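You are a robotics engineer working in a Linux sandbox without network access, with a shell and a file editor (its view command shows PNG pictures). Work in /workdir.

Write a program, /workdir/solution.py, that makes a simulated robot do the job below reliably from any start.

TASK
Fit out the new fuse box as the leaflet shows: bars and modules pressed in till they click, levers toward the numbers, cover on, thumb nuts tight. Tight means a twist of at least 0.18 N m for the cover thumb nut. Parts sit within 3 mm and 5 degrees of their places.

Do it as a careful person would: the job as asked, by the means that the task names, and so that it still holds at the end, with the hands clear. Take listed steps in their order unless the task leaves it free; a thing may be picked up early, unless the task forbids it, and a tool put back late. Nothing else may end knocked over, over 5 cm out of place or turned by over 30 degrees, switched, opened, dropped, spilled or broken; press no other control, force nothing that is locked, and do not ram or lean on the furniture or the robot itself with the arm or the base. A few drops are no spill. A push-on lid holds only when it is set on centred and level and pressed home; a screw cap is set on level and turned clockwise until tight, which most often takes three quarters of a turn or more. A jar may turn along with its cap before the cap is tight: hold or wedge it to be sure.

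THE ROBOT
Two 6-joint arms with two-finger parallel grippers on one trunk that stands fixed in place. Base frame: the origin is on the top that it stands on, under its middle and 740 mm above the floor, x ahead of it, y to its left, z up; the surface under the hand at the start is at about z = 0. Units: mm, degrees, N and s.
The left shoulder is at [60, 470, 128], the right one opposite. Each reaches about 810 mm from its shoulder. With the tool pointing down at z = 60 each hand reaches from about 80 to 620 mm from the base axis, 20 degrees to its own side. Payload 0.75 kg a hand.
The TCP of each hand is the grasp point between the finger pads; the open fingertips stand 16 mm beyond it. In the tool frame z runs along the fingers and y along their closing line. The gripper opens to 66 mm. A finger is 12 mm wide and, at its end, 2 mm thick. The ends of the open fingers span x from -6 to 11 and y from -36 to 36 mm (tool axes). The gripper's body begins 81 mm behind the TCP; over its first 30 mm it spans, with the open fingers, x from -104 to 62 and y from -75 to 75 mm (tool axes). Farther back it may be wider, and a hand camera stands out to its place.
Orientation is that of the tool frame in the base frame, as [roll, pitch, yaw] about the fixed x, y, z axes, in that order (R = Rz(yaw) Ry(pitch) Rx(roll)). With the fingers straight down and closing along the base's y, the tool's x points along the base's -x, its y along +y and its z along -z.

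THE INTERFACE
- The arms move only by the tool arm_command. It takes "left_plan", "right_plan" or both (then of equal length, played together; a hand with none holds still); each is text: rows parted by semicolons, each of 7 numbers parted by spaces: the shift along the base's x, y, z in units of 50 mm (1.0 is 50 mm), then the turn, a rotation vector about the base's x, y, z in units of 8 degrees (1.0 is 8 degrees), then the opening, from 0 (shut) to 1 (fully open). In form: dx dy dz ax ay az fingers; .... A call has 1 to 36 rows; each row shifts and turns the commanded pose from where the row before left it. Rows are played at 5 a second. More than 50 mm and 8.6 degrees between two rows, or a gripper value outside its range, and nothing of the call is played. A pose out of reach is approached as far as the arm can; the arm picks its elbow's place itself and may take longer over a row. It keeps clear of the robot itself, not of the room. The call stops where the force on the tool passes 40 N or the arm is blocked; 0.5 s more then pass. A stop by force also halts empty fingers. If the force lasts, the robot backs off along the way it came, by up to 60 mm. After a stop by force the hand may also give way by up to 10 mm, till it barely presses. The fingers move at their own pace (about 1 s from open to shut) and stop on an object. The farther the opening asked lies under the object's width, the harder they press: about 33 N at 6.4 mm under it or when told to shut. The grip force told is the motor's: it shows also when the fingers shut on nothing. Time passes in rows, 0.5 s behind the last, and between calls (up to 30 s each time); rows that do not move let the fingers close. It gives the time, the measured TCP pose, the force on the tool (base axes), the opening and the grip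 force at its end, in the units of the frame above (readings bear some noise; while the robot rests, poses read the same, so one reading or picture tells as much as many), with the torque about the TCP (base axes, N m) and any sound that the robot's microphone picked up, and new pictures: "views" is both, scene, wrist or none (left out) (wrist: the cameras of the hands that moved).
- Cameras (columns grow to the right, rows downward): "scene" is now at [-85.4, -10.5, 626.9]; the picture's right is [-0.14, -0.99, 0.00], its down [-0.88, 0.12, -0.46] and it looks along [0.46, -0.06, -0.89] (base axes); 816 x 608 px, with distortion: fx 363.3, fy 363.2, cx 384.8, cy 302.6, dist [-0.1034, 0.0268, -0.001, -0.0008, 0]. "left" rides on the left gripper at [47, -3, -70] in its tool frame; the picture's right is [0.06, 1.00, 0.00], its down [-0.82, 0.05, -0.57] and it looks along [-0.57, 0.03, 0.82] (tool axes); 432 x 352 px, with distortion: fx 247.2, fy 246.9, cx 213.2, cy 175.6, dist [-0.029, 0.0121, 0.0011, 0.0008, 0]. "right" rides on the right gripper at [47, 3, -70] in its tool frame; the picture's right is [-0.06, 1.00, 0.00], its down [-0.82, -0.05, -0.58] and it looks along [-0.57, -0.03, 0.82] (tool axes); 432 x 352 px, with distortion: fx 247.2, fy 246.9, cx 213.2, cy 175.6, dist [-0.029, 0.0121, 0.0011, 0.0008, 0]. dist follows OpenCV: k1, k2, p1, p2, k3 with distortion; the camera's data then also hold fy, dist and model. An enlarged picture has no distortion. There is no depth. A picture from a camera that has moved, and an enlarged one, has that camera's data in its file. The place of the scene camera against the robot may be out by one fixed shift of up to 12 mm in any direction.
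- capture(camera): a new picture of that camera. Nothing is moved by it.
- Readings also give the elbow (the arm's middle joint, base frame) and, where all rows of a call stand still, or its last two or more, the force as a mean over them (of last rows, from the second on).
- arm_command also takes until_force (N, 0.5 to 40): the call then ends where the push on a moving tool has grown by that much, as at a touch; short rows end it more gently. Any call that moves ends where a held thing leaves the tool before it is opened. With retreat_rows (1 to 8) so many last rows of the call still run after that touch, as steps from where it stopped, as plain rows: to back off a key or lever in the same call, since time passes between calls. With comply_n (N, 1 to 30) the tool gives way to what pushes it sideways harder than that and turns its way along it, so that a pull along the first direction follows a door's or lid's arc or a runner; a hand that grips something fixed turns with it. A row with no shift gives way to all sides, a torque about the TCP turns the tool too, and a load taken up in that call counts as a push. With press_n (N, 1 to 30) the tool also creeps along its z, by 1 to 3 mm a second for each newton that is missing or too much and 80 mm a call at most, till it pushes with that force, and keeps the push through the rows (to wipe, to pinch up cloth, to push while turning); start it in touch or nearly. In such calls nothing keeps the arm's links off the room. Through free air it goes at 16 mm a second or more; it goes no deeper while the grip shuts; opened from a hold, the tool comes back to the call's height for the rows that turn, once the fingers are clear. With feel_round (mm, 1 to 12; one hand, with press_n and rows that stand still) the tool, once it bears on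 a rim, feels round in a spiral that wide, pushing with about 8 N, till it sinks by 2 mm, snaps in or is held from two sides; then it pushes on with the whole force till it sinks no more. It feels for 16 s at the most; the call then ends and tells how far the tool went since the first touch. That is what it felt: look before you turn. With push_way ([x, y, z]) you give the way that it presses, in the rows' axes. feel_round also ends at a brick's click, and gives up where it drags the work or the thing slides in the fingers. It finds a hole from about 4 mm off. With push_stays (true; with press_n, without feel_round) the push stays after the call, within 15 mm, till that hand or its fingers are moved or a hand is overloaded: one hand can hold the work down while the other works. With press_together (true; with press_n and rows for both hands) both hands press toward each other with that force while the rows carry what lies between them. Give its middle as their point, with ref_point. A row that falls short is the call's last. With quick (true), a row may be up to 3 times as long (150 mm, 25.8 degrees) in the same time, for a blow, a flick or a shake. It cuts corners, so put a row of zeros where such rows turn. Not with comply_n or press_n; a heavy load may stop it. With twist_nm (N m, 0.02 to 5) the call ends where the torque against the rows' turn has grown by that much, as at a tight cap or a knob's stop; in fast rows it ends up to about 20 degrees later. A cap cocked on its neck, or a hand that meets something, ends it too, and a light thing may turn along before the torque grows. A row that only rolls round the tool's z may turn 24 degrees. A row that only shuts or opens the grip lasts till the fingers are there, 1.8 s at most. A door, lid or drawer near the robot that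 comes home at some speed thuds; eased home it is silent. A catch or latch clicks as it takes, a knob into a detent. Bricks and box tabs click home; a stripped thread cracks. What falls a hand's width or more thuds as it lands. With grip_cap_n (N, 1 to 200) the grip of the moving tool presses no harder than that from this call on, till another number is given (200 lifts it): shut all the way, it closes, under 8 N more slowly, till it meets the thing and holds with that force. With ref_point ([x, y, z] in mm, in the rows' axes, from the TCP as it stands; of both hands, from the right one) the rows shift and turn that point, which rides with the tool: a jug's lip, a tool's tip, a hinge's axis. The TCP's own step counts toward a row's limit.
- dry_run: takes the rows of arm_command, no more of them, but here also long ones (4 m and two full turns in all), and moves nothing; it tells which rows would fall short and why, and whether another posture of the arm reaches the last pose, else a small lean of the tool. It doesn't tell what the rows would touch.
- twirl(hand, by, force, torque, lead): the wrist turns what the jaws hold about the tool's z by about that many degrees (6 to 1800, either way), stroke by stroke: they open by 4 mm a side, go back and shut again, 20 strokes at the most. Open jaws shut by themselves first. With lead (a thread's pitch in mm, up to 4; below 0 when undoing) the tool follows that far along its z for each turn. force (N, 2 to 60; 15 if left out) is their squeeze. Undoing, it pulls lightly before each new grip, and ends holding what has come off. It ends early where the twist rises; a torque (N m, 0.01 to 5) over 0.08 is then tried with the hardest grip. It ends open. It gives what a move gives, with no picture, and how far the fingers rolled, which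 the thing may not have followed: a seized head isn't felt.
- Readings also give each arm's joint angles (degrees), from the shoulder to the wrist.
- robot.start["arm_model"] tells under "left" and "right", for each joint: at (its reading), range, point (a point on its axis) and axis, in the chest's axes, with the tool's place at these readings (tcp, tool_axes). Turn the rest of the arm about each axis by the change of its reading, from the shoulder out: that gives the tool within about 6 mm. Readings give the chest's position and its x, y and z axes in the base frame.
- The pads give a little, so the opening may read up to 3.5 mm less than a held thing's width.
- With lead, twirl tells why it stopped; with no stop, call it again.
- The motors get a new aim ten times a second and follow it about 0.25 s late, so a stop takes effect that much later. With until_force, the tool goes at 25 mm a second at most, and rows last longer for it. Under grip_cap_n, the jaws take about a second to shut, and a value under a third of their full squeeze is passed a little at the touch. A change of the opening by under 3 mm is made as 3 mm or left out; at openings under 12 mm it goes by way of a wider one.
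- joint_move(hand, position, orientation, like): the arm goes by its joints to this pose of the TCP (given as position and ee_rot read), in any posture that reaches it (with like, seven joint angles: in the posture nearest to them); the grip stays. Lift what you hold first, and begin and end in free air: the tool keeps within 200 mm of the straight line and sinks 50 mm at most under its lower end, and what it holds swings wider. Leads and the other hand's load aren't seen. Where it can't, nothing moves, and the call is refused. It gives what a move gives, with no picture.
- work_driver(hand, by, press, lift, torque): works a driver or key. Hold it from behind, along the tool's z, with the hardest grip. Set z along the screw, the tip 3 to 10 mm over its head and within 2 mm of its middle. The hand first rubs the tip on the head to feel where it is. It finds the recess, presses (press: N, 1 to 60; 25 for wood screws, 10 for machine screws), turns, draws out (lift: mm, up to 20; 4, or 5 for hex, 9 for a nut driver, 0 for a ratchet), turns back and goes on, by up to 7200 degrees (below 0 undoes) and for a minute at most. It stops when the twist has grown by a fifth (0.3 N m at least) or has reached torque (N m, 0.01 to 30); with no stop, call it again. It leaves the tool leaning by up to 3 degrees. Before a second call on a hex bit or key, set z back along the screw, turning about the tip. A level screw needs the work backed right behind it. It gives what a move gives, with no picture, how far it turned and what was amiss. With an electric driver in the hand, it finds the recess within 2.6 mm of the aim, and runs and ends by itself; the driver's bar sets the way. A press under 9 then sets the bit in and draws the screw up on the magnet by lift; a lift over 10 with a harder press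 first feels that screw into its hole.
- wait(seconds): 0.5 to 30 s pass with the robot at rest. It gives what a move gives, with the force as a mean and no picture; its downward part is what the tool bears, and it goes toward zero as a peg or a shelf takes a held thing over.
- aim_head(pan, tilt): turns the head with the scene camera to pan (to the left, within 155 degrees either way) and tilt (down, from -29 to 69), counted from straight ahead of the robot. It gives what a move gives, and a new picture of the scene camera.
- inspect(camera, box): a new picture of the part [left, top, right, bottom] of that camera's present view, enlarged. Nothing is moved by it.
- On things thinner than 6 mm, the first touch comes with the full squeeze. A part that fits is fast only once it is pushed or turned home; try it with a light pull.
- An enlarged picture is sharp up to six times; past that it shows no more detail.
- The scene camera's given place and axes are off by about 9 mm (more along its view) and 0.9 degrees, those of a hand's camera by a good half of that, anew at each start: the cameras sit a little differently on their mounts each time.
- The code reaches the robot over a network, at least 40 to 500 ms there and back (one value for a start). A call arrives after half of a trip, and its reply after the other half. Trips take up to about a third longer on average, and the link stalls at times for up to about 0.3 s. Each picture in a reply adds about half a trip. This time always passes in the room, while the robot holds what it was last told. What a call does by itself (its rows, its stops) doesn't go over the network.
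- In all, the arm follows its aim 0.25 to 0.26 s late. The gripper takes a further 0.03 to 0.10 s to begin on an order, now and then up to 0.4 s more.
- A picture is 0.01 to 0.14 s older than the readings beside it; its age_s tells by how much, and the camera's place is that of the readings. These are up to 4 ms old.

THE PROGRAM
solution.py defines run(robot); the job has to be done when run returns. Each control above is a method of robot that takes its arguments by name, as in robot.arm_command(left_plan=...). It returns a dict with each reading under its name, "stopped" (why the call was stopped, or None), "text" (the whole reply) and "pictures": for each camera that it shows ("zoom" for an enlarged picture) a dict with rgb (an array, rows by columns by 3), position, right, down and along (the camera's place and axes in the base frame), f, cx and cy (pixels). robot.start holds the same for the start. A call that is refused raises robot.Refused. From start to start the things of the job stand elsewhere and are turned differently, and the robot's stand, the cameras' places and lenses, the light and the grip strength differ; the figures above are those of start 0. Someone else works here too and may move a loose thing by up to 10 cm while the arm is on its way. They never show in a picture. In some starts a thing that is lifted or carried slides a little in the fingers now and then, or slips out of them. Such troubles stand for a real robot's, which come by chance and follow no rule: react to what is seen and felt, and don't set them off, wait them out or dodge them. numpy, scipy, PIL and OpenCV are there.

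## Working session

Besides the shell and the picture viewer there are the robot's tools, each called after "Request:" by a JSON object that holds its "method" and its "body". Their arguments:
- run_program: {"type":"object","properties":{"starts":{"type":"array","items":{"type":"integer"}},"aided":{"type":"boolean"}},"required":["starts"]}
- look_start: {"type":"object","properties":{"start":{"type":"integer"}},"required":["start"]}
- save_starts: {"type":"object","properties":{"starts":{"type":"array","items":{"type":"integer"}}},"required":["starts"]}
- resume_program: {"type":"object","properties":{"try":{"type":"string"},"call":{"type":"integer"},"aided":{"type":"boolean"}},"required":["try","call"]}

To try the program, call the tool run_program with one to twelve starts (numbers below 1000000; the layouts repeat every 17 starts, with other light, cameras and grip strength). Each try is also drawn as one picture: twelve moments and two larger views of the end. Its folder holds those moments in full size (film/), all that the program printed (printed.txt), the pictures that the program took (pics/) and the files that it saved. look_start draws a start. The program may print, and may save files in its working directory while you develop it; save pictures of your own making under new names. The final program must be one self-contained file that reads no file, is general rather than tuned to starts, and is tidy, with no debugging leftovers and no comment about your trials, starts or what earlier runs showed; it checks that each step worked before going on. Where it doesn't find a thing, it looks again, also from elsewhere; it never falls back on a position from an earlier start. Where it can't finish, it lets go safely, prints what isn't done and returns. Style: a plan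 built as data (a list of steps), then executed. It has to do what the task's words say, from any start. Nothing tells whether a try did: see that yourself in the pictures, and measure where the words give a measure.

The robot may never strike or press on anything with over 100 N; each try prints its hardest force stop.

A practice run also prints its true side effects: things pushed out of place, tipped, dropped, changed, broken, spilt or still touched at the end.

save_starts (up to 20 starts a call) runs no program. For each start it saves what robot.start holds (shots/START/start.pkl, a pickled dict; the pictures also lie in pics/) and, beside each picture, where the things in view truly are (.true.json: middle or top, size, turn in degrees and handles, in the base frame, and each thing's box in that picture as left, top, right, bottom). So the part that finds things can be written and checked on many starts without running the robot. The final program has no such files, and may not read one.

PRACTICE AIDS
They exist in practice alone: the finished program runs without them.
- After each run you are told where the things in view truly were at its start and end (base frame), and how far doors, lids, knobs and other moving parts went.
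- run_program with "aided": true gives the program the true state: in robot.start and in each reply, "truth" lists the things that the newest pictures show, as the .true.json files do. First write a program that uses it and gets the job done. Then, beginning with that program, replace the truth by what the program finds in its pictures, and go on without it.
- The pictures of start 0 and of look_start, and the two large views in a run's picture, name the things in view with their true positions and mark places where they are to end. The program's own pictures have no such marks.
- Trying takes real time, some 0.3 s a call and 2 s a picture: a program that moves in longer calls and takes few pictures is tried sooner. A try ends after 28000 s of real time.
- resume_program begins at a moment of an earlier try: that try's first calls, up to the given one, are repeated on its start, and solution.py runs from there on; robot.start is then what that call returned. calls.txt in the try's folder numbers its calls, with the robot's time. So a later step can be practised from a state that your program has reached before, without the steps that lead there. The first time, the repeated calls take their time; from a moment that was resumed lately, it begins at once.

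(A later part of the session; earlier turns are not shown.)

View /workdir/view/m0.png

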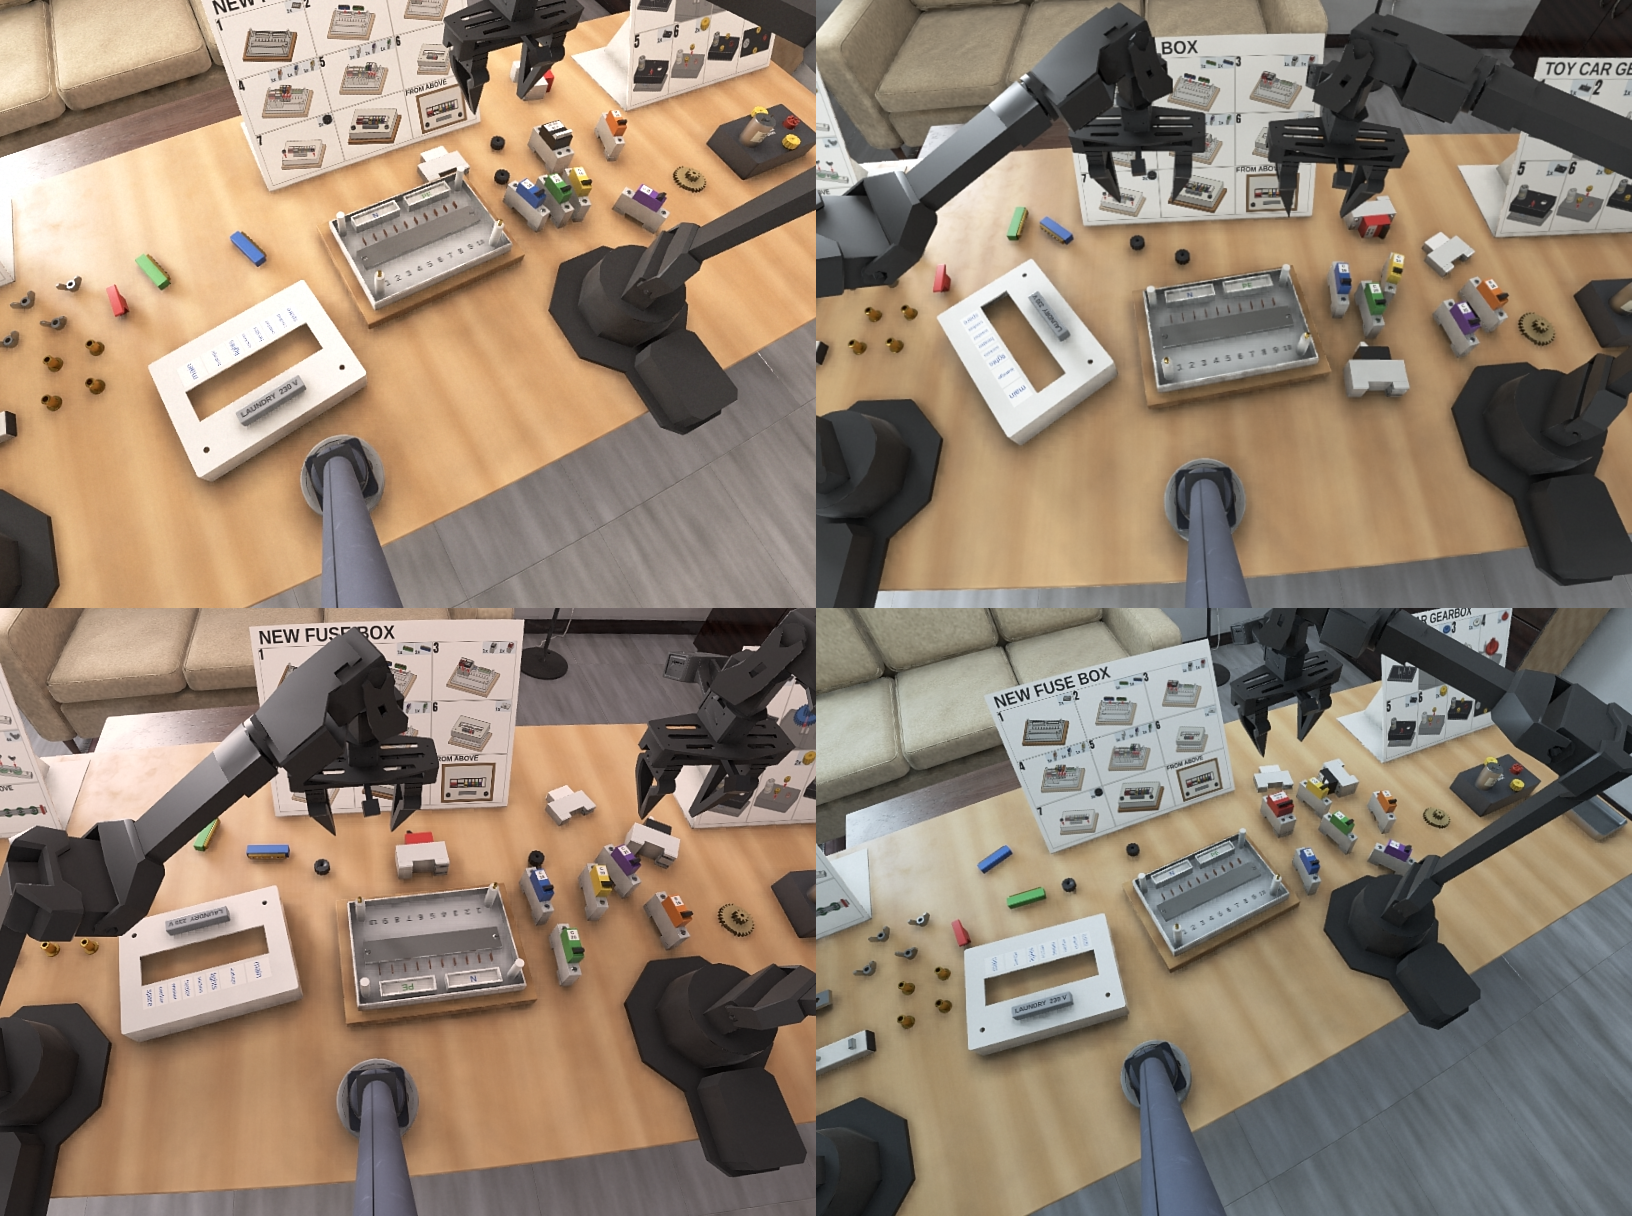

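View /workdir/view/m1.png

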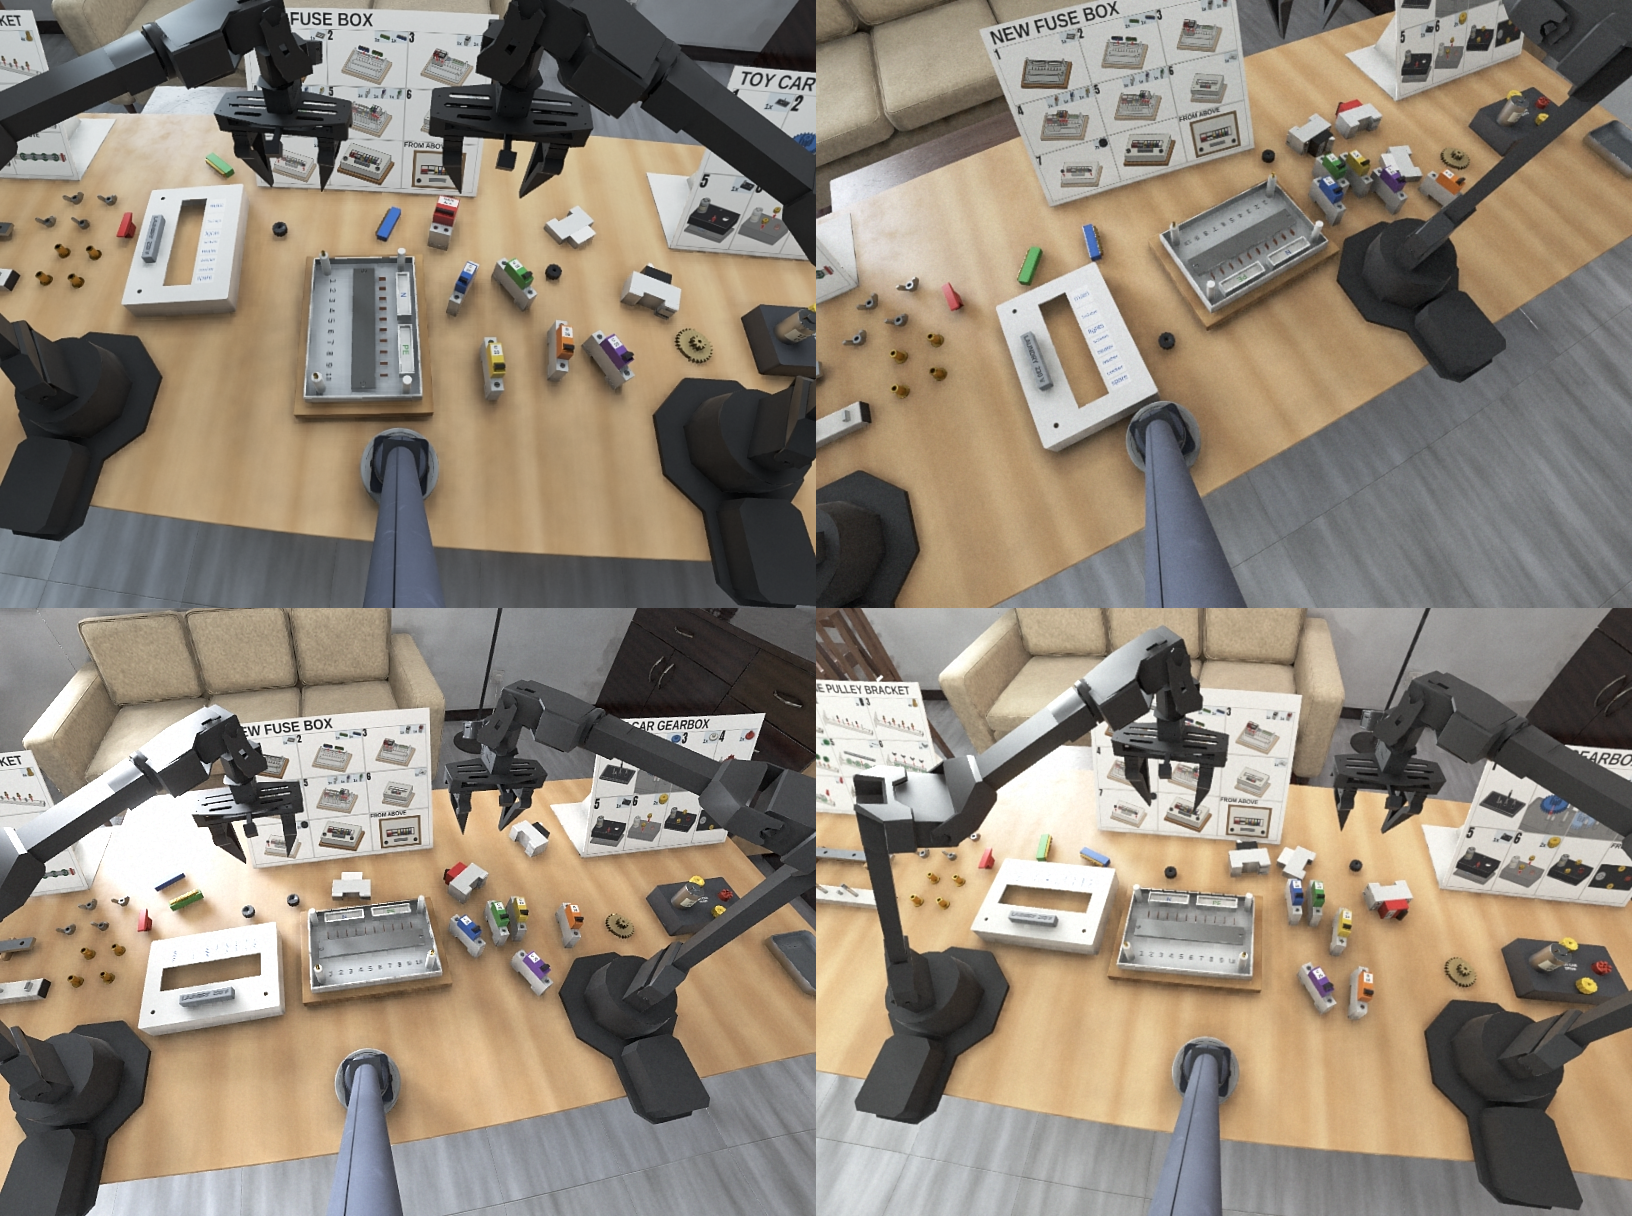

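```bash
cd /workdir; cat > solution.py <<'EOF'
import numpy as np, pickle
def run(robot):
    print([m for m in dir(robot) if not m.startswith('__')])
    print(robot.start.get('truth'))
    r=robot.inspect(camera='scene',box=[165,30,430,250])
    print(r['text']); print({k:(v.shape if k=='rgb' else v) for k,v in r['pictures']['zoom'].items()})
    for box in ([170,60,300,160],[280,40,410,140],[190,130,320,230],[290,110,420,210],[195,140,300,200],[265,120,345,180],[320,45,410,110],[340,130,420,200],
                [300,210,490,370],[140,290,320,450],[430,140,620,280],[150,230,300,340]):
        r=robot.inspect(camera='scene',box=box)
        print({k:(v.shape if k=='rgb' else v) for k,v in r['pictures']['zoom'].items()}, r.get('time_s'))
EOF
```

```text
(no output)
```

Request:
{"method": "run_program", "body": {"starts": [4], "aided": true}}

```text
start 4: the program ran to its end; ended at 2 s after 13 calls; force stops 0; side effects: none; picture: runs/003_start4/film.png
truly, at the start (base frame, mm): fuse box base middle [253.0, -214.0, 42.0], turned -86.0 degrees; fuse box cover middle [215.0, 108.0, 31.0], turned -99.0 degrees; neutral terminal bar middle [522.0, 136.0, 7.0], turned 110.0 degrees; earth terminal bar middle [402.0, 98.0, 7.0], turned 84.0 degrees; main switch middle [361.0, -425.0, 37.0], turned -93.0 degrees; earth leakage switch middle [404.0, -602.0, 18.0], turned 88.0 degrees; circuit breaker middle [367.0, -520.0, 37.0], turned -80.0 degrees; circuit breaker middle [216.0, -399.0, 37.0], turned -101.0 degrees; circuit breaker middle [275.0, -634.0, 37.0], turned -105.0 degrees; circuit breaker middle [266.0, -511.0, 37.0], turned -80.0 degrees; circuit breaker middle [163.0, -568.0, 37.0], turned -57.0 degrees; blank module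 middle [474.0, -482.0, 9.0], turned -16.0 degrees; cover thumb nut middle [390.0, 16.0, 9.0], turned 57.0 degrees; cover thumb nut middle [415.0, -124.0, 9.0], turned -88.0 degrees; wing nut middle [380.0, 400.0, 11.0], turned -78.0 degrees; wing nut middle [440.0, 370.0, 11.0], turned -70.0 degrees
truly, at the end (base frame, mm): fuse box base middle [253.0, -214.0, 42.0], turned -86.0 degrees; fuse box cover middle [215.0, 108.0, 31.0], turned -99.0 degrees; neutral terminal bar middle [522.0, 136.0, 7.0], turned 110.0 degrees; earth terminal bar middle [402.0, 98.0, 7.0], turned 84.0 degrees; main switch middle [361.0, -425.0, 37.0], turned -93.0 degrees; earth leakage switch middle [404.0, -602.0, 18.0], turned 88.0 degrees; circuit breaker middle [367.0, -520.0, 37.0], turned -80.0 degrees; circuit breaker middle [216.0, -399.0, 37.0], turned -101.0 degrees; circuit breaker middle [275.0, -634.0, 37.0], turned -105.0 degrees; circuit breaker middle [266.0, -511.0, 37.0], turned -80.0 degrees; circuit breaker middle [163.0, -568.0, 37.0], turned -57.0 degrees; blank module middle [474.0, -482.0, 9.0], turned -16.0 degrees; cover thumb nut middle [390.0, 16.0, 9.0], turned 57.0 degrees; cover thumb nut middle [415.0, -124.0, 9.0], turned -88.0 degrees; wing nut middle [380.0, 400.0, 11.0], turned -78.0 degrees; wing nut middle [440.0, 370.0, 11.0], turned -70.0 degrees
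.894,  0.   ]), 'down': array([-0.7746,  0.3882, -0.4993]), 'along': array([ 0.4464, -0.2237, -0.8664]), 'f': 2328.2, 'cx': 1169.2, 'cy': 1020.8, 'age_s': 0.039, 'rgb': (606, 816, 3)} None
{'position': array([-89.4, -35.4, 630. ]), 'right': array([-0.448, -0.894,  0.   ]), 'down': array([-0.7746,  0.3882, -0.4993]), 'along': array([ 0.4464, -0.2237, -0.8664]), 'f': 2366.0, 'cx': 584.7, 'cy': 1143.9, 'age_s': 0.046, 'rgb': (606, 816, 3)} None
{'position': array([-89.4, -35.4, 630. ]), 'right': array([-0.448, -0.894,  0.   ]), 'down': array([-0.7746,  0.3882, -0.4993]), 'along': array([ 0.4464, -0.2237, -0.8664]), 'f': 3008.7, 'cx': 1445.6, 'cy': 1303.3, 'age_s': 0.02, 'rgb': (606, 816, 3)} None
{'position': array([-89.4, -35.4, 630. ]), 'right': array([-0.448, -0.894,  0.   ]), 'down': array([-0.7746,  0.3882, -0.4993]), 'along': array([ 0.4464, -0.2237, -0.8664]), 'f': 3878.0, 'cx': 1181.5, 'cy': 1779.2, 'age_s': 0.027, 'rgb': (606, 816, 3)} None
{'position': array([-89.4, -35.4, 630. ]), 'right': array([-0.448, -0.894,  0.   ]), 'down': array([-0.7746,  0.3882, -0.4993]), 'along': array([ 0.4464, -0.2237, -0.8664]), 'f': 3472.2, 'cx': 581.9, 'cy': 2276.4, 'age_s': 0.034, 'rgb': (606, 816, 3)} None
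{'position': array([-89.4, -35.4, 630. ]), 'right': array([-0.448, -0.894,  0.   ]), 'down': array([-0.7746,  0.3882, -0.4993]), 'along': array([ 0.4464, -0.2237, -0.8664]), 'f': 3413.5, 'cx': 448.1, 'cy': 1466.6, 'age_s': 0.041, 'rgb': (606, 816, 3)} None
{'position': array([-89.4, -35.4, 630. ]), 'right': array([-0.448, -0.894,  0.   ]), 'down': array([-0.7746,  0.3882, -0.4993]), 'along': array([ 0.4464, -0.2237, -0.8664]), 'f': 1531.3, 'cx': 368.6, 'cy': 350.4, 'age_s': 0.049, 'rgb': (606, 816, 3)} None
{'position': array([-89.4, -35.4, 630. ]), 'right': array([-0.448, -0.894,  0.   ]), 'down': array([-0.7746,  0.3882, -0.4993]), 'along': array([ 0.4464, -0.2237, -0.8664]), 'f': 1475.3, 'cx': 987.9, 'cy': 46.3, 'age_s': 0.033, 'rgb': (606, 816, 3)} None
{'position': array([-89.4, -35.4, 630. ]), 'right': array([-0.448, -0.894,  0.   ]), 'down': array([-0.7746,  0.3882, -0.4993]), 'along': array([ 0.4464, -0.2237, -0.8664]), 'f': 1652.9, 'cx': -183.0, 'cy': 693.3, 'age_s': 0.026, 'rgb': (606, 816, 3)} None
{'position': array([-89.4, -35.4, 630. ]), 'right': array([-0.448, -0.894,  0.   ]), 'down': array([-0.7746,  0.3882, -0.4993]), 'along': array([ 0.4464, -0.2237, -0.8664]), 'f': 2113.8, 'cx': 1255.9, 'cy': 396.3, 'age_s': 0.024, 'rgb': (606, 816, 3)} None
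```

```bash
cd /workdir; ls runs/003_start4 runs/003_start4/pics; head -c 1500 runs/003_start4/printed.txt; cat runs/003_start4/calls.txt
```

```text
runs/003_start4:
calls.txt
film
film.png
pics
printed.txt
solution.py

runs/003_start4/pics:
000_left.json
000_left.png
000_right.json
000_right.png
000_scene.json
000_scene.png
001_zoom.json
001_zoom.png
002_zoom.json
002_zoom.png
003_zoom.json
003_zoom.png
004_zoom.json
004_zoom.png
005_zoom.json
005_zoom.png
006_zoom.json
006_zoom.png
007_zoom.json
007_zoom.png
008_zoom.json
008_zoom.png
009_zoom.json
009_zoom.png
010_zoom.json
010_zoom.png
011_zoom.json
011_zoom.png
012_zoom.json
012_zoom.png
013_zoom.json
013_zoom.png
['Refused', '_answer', '_n', 'start']
[{'name': 'fuse box base', 'centre': [253.0, -214.0, 42.0], 'size': [270.0, 196.0, 83.0], 'yaw': -86.0, 'tilt': 0, 'foot_top_z': [0.0, 83.0]}, {'name': 'fuse box cover', 'centre': [215.0, 108.0, 31.0], 'size': [242.0, 172.0, 62.0], 'yaw': -99.0, 'tilt': 0, 'foot_top_z': [0.0, 62.0]}, {'name': 'neutral terminal bar', 'centre': [522.0, 136.0, 7.0], 'size': [70.0, 14.0, 23.0], 'yaw': 110.0, 'tilt': 90, 'foot_top_z': [0.0, 14.0]}, {'name': 'earth terminal bar', 'centre': [402.0, 98.0, 7.0], 'size': [70.0, 14.0, 23.0], 'yaw': 84.0, 'tilt': 90, 'foot_top_z': [0.0, 14.0]}, {'name': 'main switch', 'centre': [361.0, -425.0, 37.0], 'size': [35.0, 81.0, 74.0], 'yaw': -93.0, 'tilt': 0, 'foot_top_z': [0.0, 74.0]}, {'name': 'earth leakage switch', 'centre': [404.0, -602.0, 18.0], 'size': [35.0, 81.0, 74.0], 'yaw': 88.0, 'tilt': 90, 'foot_top_z': [0.0, 35.0]}, {'name': 'circuit breaker', 'centre': [367.0, -520.0, 37.0], 'size': [17.0, 81.0, 74.0], 'yaw': -80.0, 'tilt': 0, 'foot_top_z': [0.0, 74.0]}, {'name': 'circuit breaker', 'centre': [216.0, -399.0, 37.0], 'size': [17.0, 81.0,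 74.0], 'yaw': -101.0, 'tilt': 0, 'foot_top_z': [0.0, 74.0]}, {'name': 'circuit breaker', 'centre': [275.0, -634.0, 37.0], 'size': [17.0, 81.0, 74.0], 'yaw': -105.0, 'tilt': 0, 'foot_top_z': [0.0, 74.0]}, {'name': 'circuit breaker', 'centre': [266.0, -511.0, 37.0], 'size': [17.0, 81.0, 74.0], 'yaw': -80.0, 'tilt': 0, 'foot_top_z': [0.0, 74.0]}, {'name': 'circuit breaker', 'centr1 0.1 s inspect
2 0.2 s inspect
3 0.4 s inspect
4 0.5 s inspect
5 0.7 s inspect
6 0.8 s inspect
7 0.9 s inspect
8 1.1 s inspect
9 1.2 s inspect
10 1.4 s inspect
11 1.5 s inspect
12 1.7 s inspect
13 1.8 s inspect
```

View /workdir/runs/003_start4/pics/001_zoom.png

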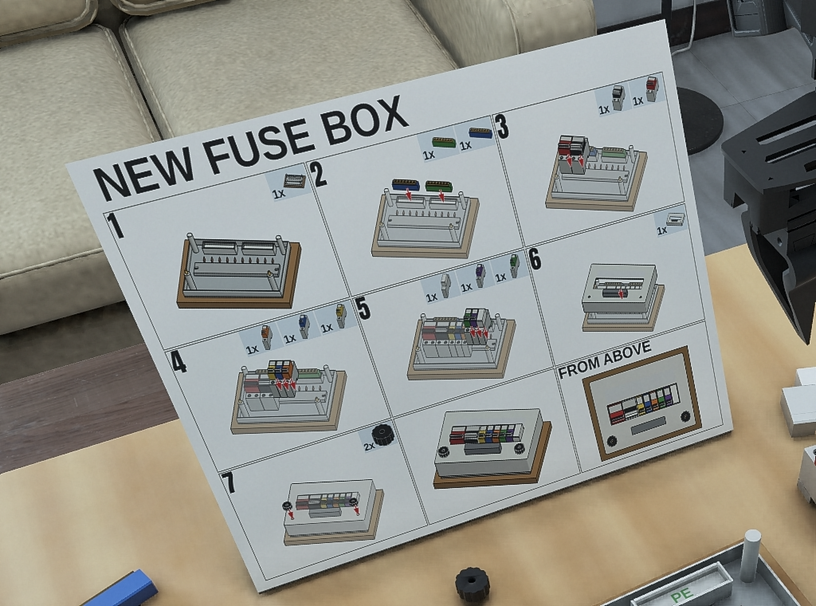

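```bash
cd /workdir; cat > mont.py <<'EOF'
import sys,cv2,numpy as np
def mont(files,out,cols=2,scale=1.0):
    ims=[cv2.imread(f) if isinstance(f,str) else f for f in files]
    ims=[cv2.resize(i,None,fx=scale,fy=scale,interpolation=cv2.INTER_AREA if scale<1 else cv2.INTER_CUBIC) for i in ims]
    h=max(i.shape[0] for i in ims);w=max(i.shape[1] for i in ims)
    rows=(len(ims)+cols-1)//cols
    M=np.zeros((rows*h,cols*w,3),np.uint8)
    for k,i in enumerate(ims):
        M[k//cols*h:k//cols*h+i.shape[0],k%cols*w:k%cols*w+i.shape[1]]=i
    cv2.imwrite(out,M)
if __name__=='__main__':
    mont(sys.argv[4:],sys.argv[1],int(sys.argv[2]),float(sys.argv[3]))
EOF
P=runs/003_start4/pics; python3 mont.py view/a.png 2 1 $P/002_zoom.png $P/003_zoom.png $P/004_zoom.png $P/009_zoom.png;python3 mont.py view/b.png 2 1 $P/010_zoom.png $P/011_zoom.png $P/012_zoom.png $P/013_zoom.png
```

```text
(no output)
```

View /workdir/view/a.png

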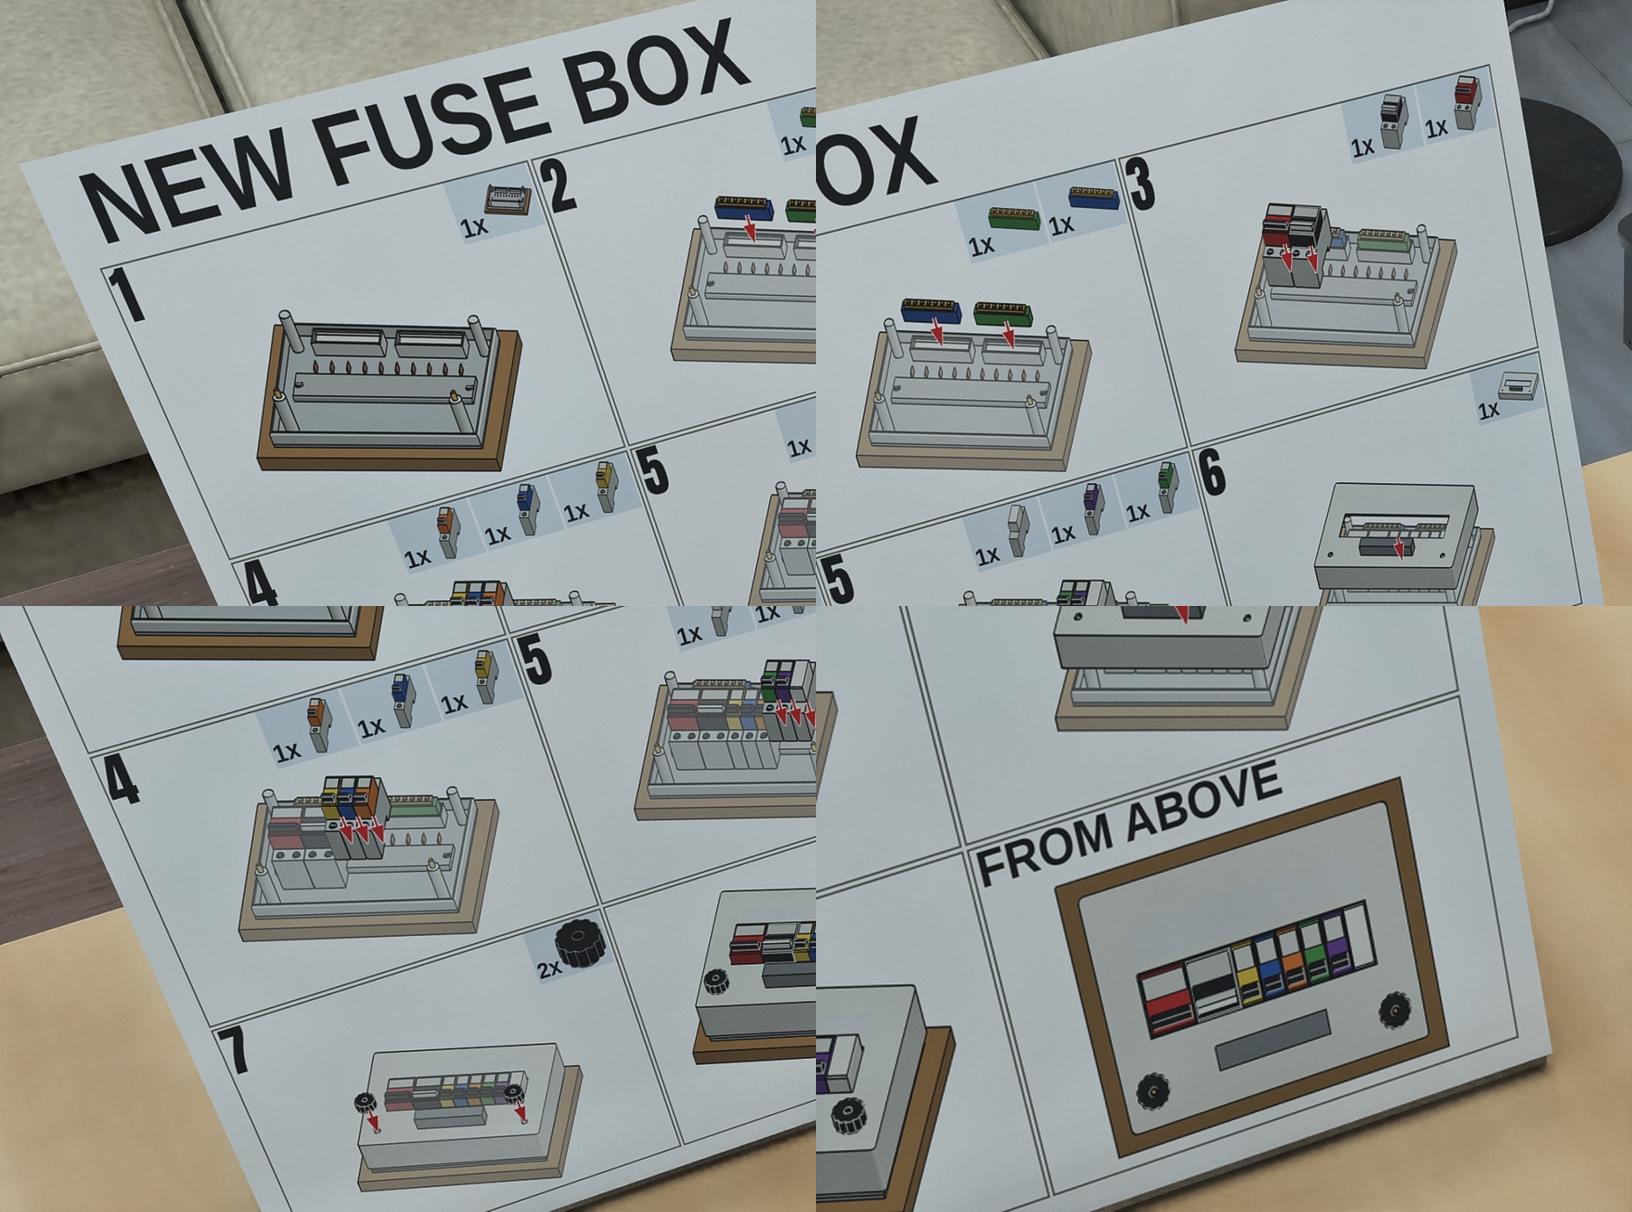

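View /workdir/view/b.png

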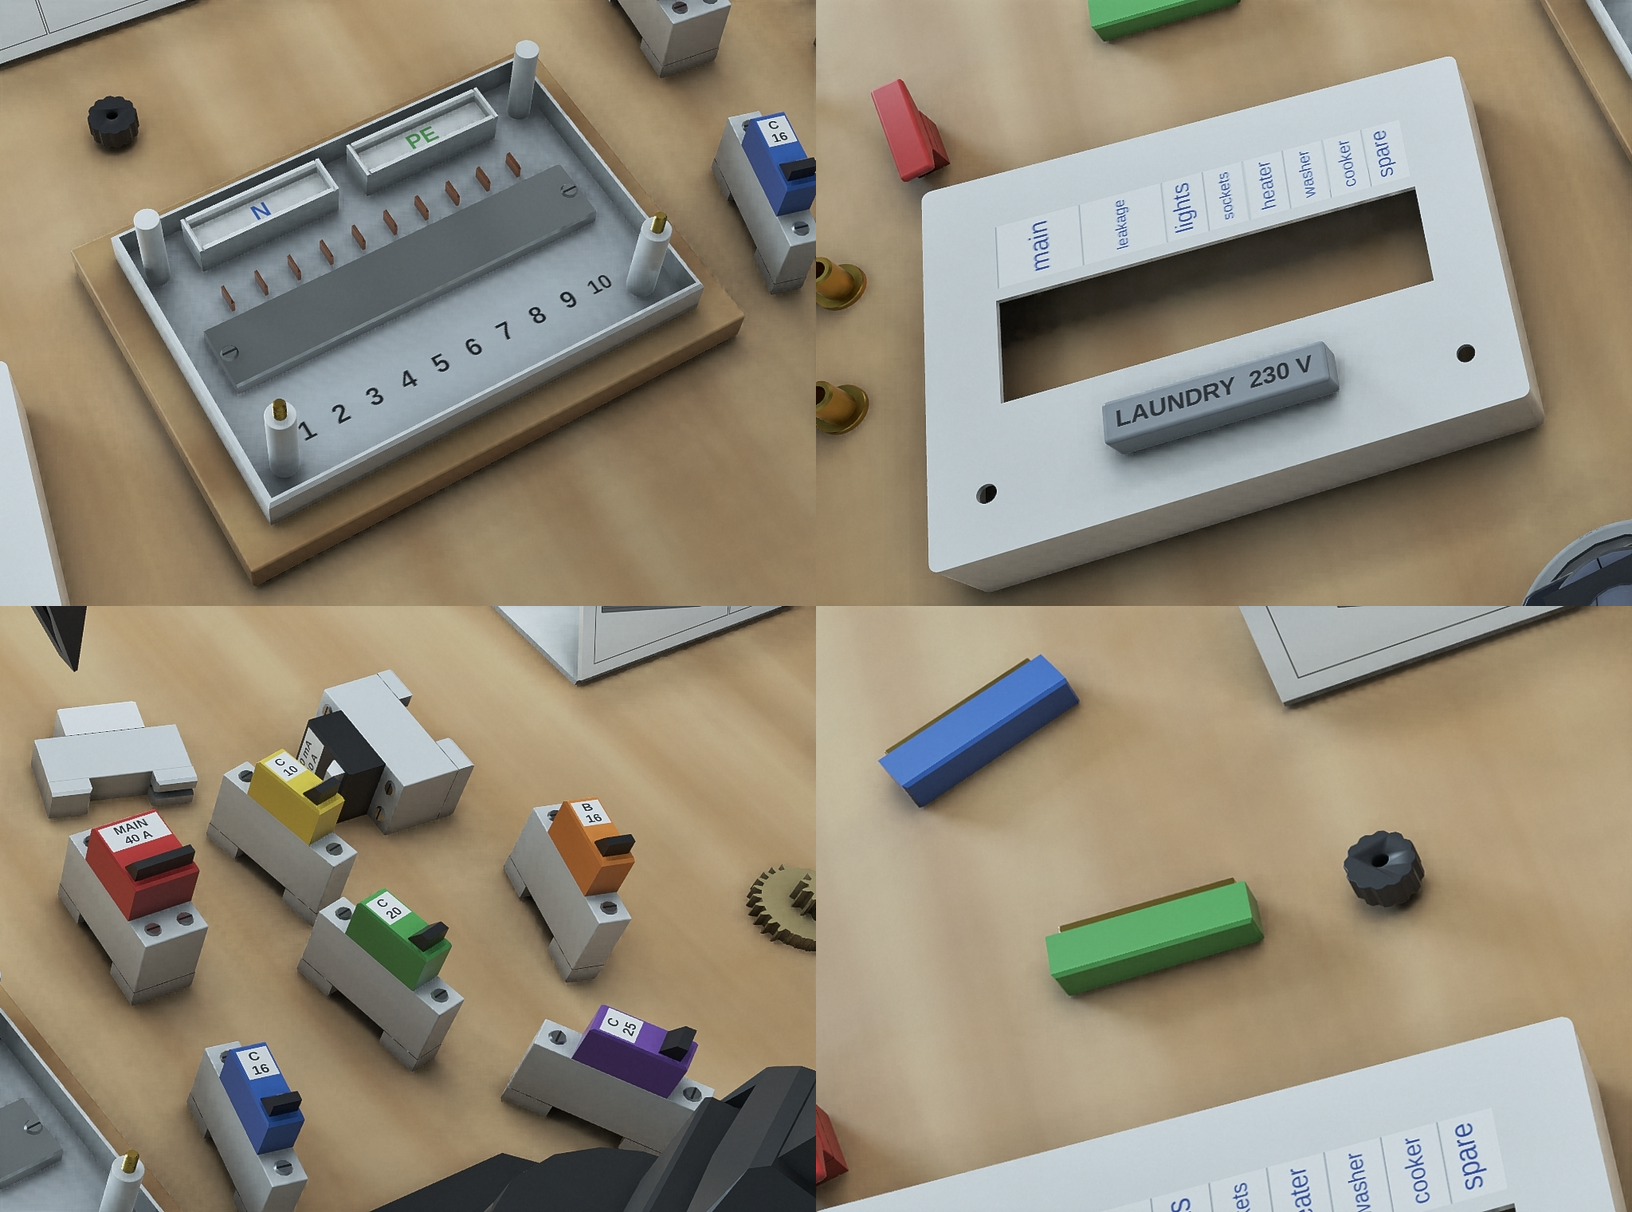

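```bash
cd /workdir; cat > solution.py <<'EOF'
import numpy as np, pickle, os, sys, time
def show(r,tag):
    print(tag, r['time_s'], r['right_position'], r['right_ee_rot'], r['right_force'], r['right_joint angles'], r['right_gripper_width'], r['stopped'])
def run(robot):
    print(os.getcwd(), os.path.exists('/workdir/mont.py'), os.cpu_count(), sys.version)
    t=time.time()
    show(robot.start,'start')
    r=robot.arm_command(right_plan='0 0 0 0 0 0 1'); show(r,'zero'); print(r['text'])
    r=robot.arm_command(right_plan='0 0 0 0 0 0 1'); show(r,'zero')
    r=robot.arm_command(right_plan='0 0 0 0 0 0 1'); show(r,'zero')
    for k in range(4):
        r=robot.arm_command(right_plan='0.02 0 0 0 0 0 1'); show(r,'x+1')
    for k in range(6):
        r=robot.arm_command(right_plan='-0.02 0 0 0 0 0 1'); show(r,'x-1')
    for k in range(6):
        r=robot.arm_command(right_plan='0 0.02 0 0 0 0 1'); show(r,'y+1')
    for k in range(6):
        r=robot.arm_command(right_plan='0 0 0.02 0 0 0 1'); show(r,'z+1')
    for k in range(8):
        r=robot.arm_command(right_plan='0 0 -0.02 0 0 0 1'); show(r,'z-1')
    r=robot.wait(seconds=2); show(r,'wait')
    print(time.time()-t)
    r=robot.arm_command(right_plan='0 1 0 0 0 0 1;0 1 0 0 0 0 1;0 1 0 0 0 0 1'); show(r,'y+150')
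    r=robot.wait(seconds=2); show(r,'wait')
    r=robot.arm_command(right_plan='0 0 -1 0 0 0 1;0 0 -1 0 0 0 1'); show(r,'z-100')
    r=robot.wait(seconds=2); show(r,'wait')
    r=robot.arm_command(right_plan='0 0 1 0 0 0 1',views='both'); show(r,'z+50'); print(r['text'])
    print(time.time()-t)
    r=robot.inspect(camera='right',box=[108,88,324,264]); print(r['text'], r['pictures']['zoom']['rgb'].shape)
    r=robot.inspect(camera='right',box=[0,0,432,352]); print(r['text'], r['pictures']['zoom']['rgb'].shape, r['pictures']['zoom']['f'])
    r=robot.inspect(camera='right',box=[0,100,432,200]); print(r['text'], r['pictures']['zoom']['rgb'].shape, r['pictures']['zoom']['f'])
    print(time.time()-t)
    r=robot.dry_run(right_plan='0 8 0 0 0 0 1'); print(r)
    r=robot.joint_move(hand='right',position=[300,-200,250],orientation=[180,0,180]); show(r,'jm'); print(r['text'])
    r=robot.arm_command(right_plan='0 0 0 0 0 0 1'); show(r,'zero')
    r=robot.aim_head(pan=-20,tilt=55); print(r['text'], {k:(v.shape if k=='rgb' else v) for k,v in r['pictures']['scene'].items()})
    print(time.time()-t)
EOF
```

```text
(no output)
```

Request:
{"method": "run_program", "body": {"starts": [4]}}

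```text
start 4: the program ran to its end; ended at 40 s after 46 calls; force stops 0; side effects: none; picture: runs/004_start4/film.png
truly, at the start (base frame, mm): fuse box base middle [253.0, -214.0, 42.0], turned -86.0 degrees; fuse box cover middle [215.0, 108.0, 31.0], turned -99.0 degrees; neutral terminal bar middle [522.0, 136.0, 7.0], turned 110.0 degrees; earth terminal bar middle [402.0, 98.0, 7.0], turned 84.0 degrees; main switch middle [361.0, -425.0, 37.0], turned -93.0 degrees; earth leakage switch middle [404.0, -602.0, 18.0], turned 88.0 degrees; circuit breaker middle [367.0, -520.0, 37.0], turned -80.0 degrees; circuit breaker middle [216.0, -399.0, 37.0], turned -101.0 degrees; circuit breaker middle [275.0, -634.0, 37.0], turned -105.0 degrees; circuit breaker middle [266.0, -511.0, 37.0], turned -80.0 degrees; circuit breaker middle [163.0, -568.0, 37.0], turned -57.0 degrees; blank module middle [474.0, -482.0, 9.0], turned -16.0 degrees; cover thumb nut middle [390.0, 16.0, 9.0], turned 57.0 degrees; cover thumb nut middle [415.0, -124.0, 9.0], turned -88.0 degrees; wing nut middle [380.0, 400.0, 11.0], turned -78.0 degrees; wing nut middle [440.0, 370.0, 11.0], turned -70.0 degrees
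truly, at the end (base frame, mm): fuse box base middle [253.0, -214.0, 42.0], turned -86.0 degrees; fuse box cover middle [215.0, 108.0, 31.0], turned -99.0 degrees; neutral terminal bar middle [522.0, 136.0, 7.0], turned 110.0 degrees; earth terminal bar middle [402.0, 98.0, 7.0], turned 84.0 degrees; main switch middle [361.0, -425.0, 37.0], turned -93.0 degrees; earth leakage switch middle [404.0, -602.0, 18.0], turned 88.0 degrees; circuit breaker middle [367.0, -520.0, 37.0], turned -80.0 degrees; circuit breaker middle [216.0, -399.0, 37.0], turned -101.0 degrees; circuit breaker middle [275.0, -634.0, 37.0], turned -105.0 degrees; circuit breaker middle [266.0, -511.0, 37.0], turned -80.0 degrees; circuit breaker middle [163.0, -568.0, 37.0], turned -57.0 degrees; blank module middle [474.0, -482.0, 9.0], turned -16.0 degrees; cover thumb nut middle [390.0, 16.0, 9.0], turned 57.0 degrees; cover thumb nut middle [415.0, -124.0, 9.0], turned -88.0 degrees; wing nut middle [380.0, 400.0, 11.0], turned -78.0 degrees; wing nut middle [440.0, 370.0, 11.0], turned -70.0 degrees
 an f, cx and cy of its own (349, 432, 3) 240.5
0.98 times; it has an f, cx and cy of its own (349, 432, 3) 243.1
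26.918105840682983
{'stopped': None, 'text': 'right hand would fall short: row 1 (row 1: the arm is stretched; short by 210.0 mm and 0.0 degrees; no clear posture reaches the last pose from here)', 'right hand would fall short': 'row 1 (row 1: the arm is stretched; short by 210.0 mm and 0.0 degrees; no clear posture reaches the last pose from here)', 'pictures': {}}
jm 38.4 [300.0, -198.5, 236.9] [-178.5, -1.3, -179.8] [1.2, 1.2, -1.2] [48.5, 1.9, 0.0, 86.1, 0.0, 94.0, 48.3] 66.1 None
time_s: 38.4
left_position: [396.3, 470.9, 266.9]
left_ee_rot: [179.9, -0.8, 179.9]
left_force: [-0.5, -0.3, 0.8]
left_moment: [0.0, -0.01, 0.01]
left_gripper_width: 66.1
left_finger_force: 0.0
left_joint angles: [-0.1, -3.5, 0.0, 86.7, -0.1, 97.6, -0.2]
left_elbow: [101.0, 469.9, 431.1]
right_position: [300.0, -198.5, 236.9]
right_ee_rot: [-178.5, -1.3, -179.8]
right_force: [1.2, 1.2, -1.2]
right_moment: [0.06, -0.02, -0.05]
right_gripper_width: 66.1
right_finger_force: 0.0
right_joint angles: [48.5, 1.9, 0.0, 86.1, 0.0, 94.0, 48.3]
right_elbow: [105.7, -417.9, 426.0]
chest position: [0.0, 0.1, 127.9]
chest axes: [[1.0, 0.0, 0.0], [0.0, 1.0, 0.0], [0.0, 0.0, 1.0]]
head pan, tilt: [-26.6, 60.0]
zero 39.2 [300.0, -198.4, 237.7] [-178.5, -1.3, -179.8] [0.9, 1.3, -0.9] [48.5, 1.9, 0.0, 85.9, 0.0, 94.2, 48.3] 66.1 None
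time_s: 40.3
left_position: [396.3, 470.9, 267.0]
left_ee_rot: [179.9, -0.8, 179.9]
left_force: [0.9, 0.5, 0.5]
left_moment: [-0.03, 0.03, -0.01]
left_gripper_width: 66.1
left_finger_force: 0.0
left_joint angles: [-0.1, -3.5, 0.0, 86.7, -0.1, 97.6, -0.2]
left_elbow: [101.0, 469.9, 431.1]
right_position: [300.0, -198.5, 238.0]
right_ee_rot: [-178.5, -1.2, -179.8]
right_force: [0.9, 1.6, -0.2]
right_moment: [0.03, -0.06, 0.05]
right_gripper_width: 66.1
right_finger_force: 0.1
right_joint angles: [48.5, 1.9, 0.0, 85.9, 0.0, 94.2, 48.3]
right_elbow: [105.7, -417.9, 426.0]
chest position: [0.0, 0.1, 127.9]
chest axes: [[1.0, 0.0, 0.0], [0.0, 1.0, 0.0], [0.0, 0.0, 1.0]]
head pan, tilt: [-20.0, 55.1] {'position': array([-79.1, -29.5, 637.1]), 'right': array([-0.3423, -0.9396,  0.    ]), 'down': array([-0.771 ,  0.2808, -0.5716]), 'along': array([ 0.5371, -0.1956, -0.8205]), 'f': 409.2, 'cx': 384.8, 'cy': 302.6, 'fy': 409.0, 'dist': array([-0.1034,  0.0268, -0.001 , -0.0008,  0.    ]), 'model': 'radial', 'age_s': 0.026, 'rgb': (608, 816, 3)}
29.822224378585815
```

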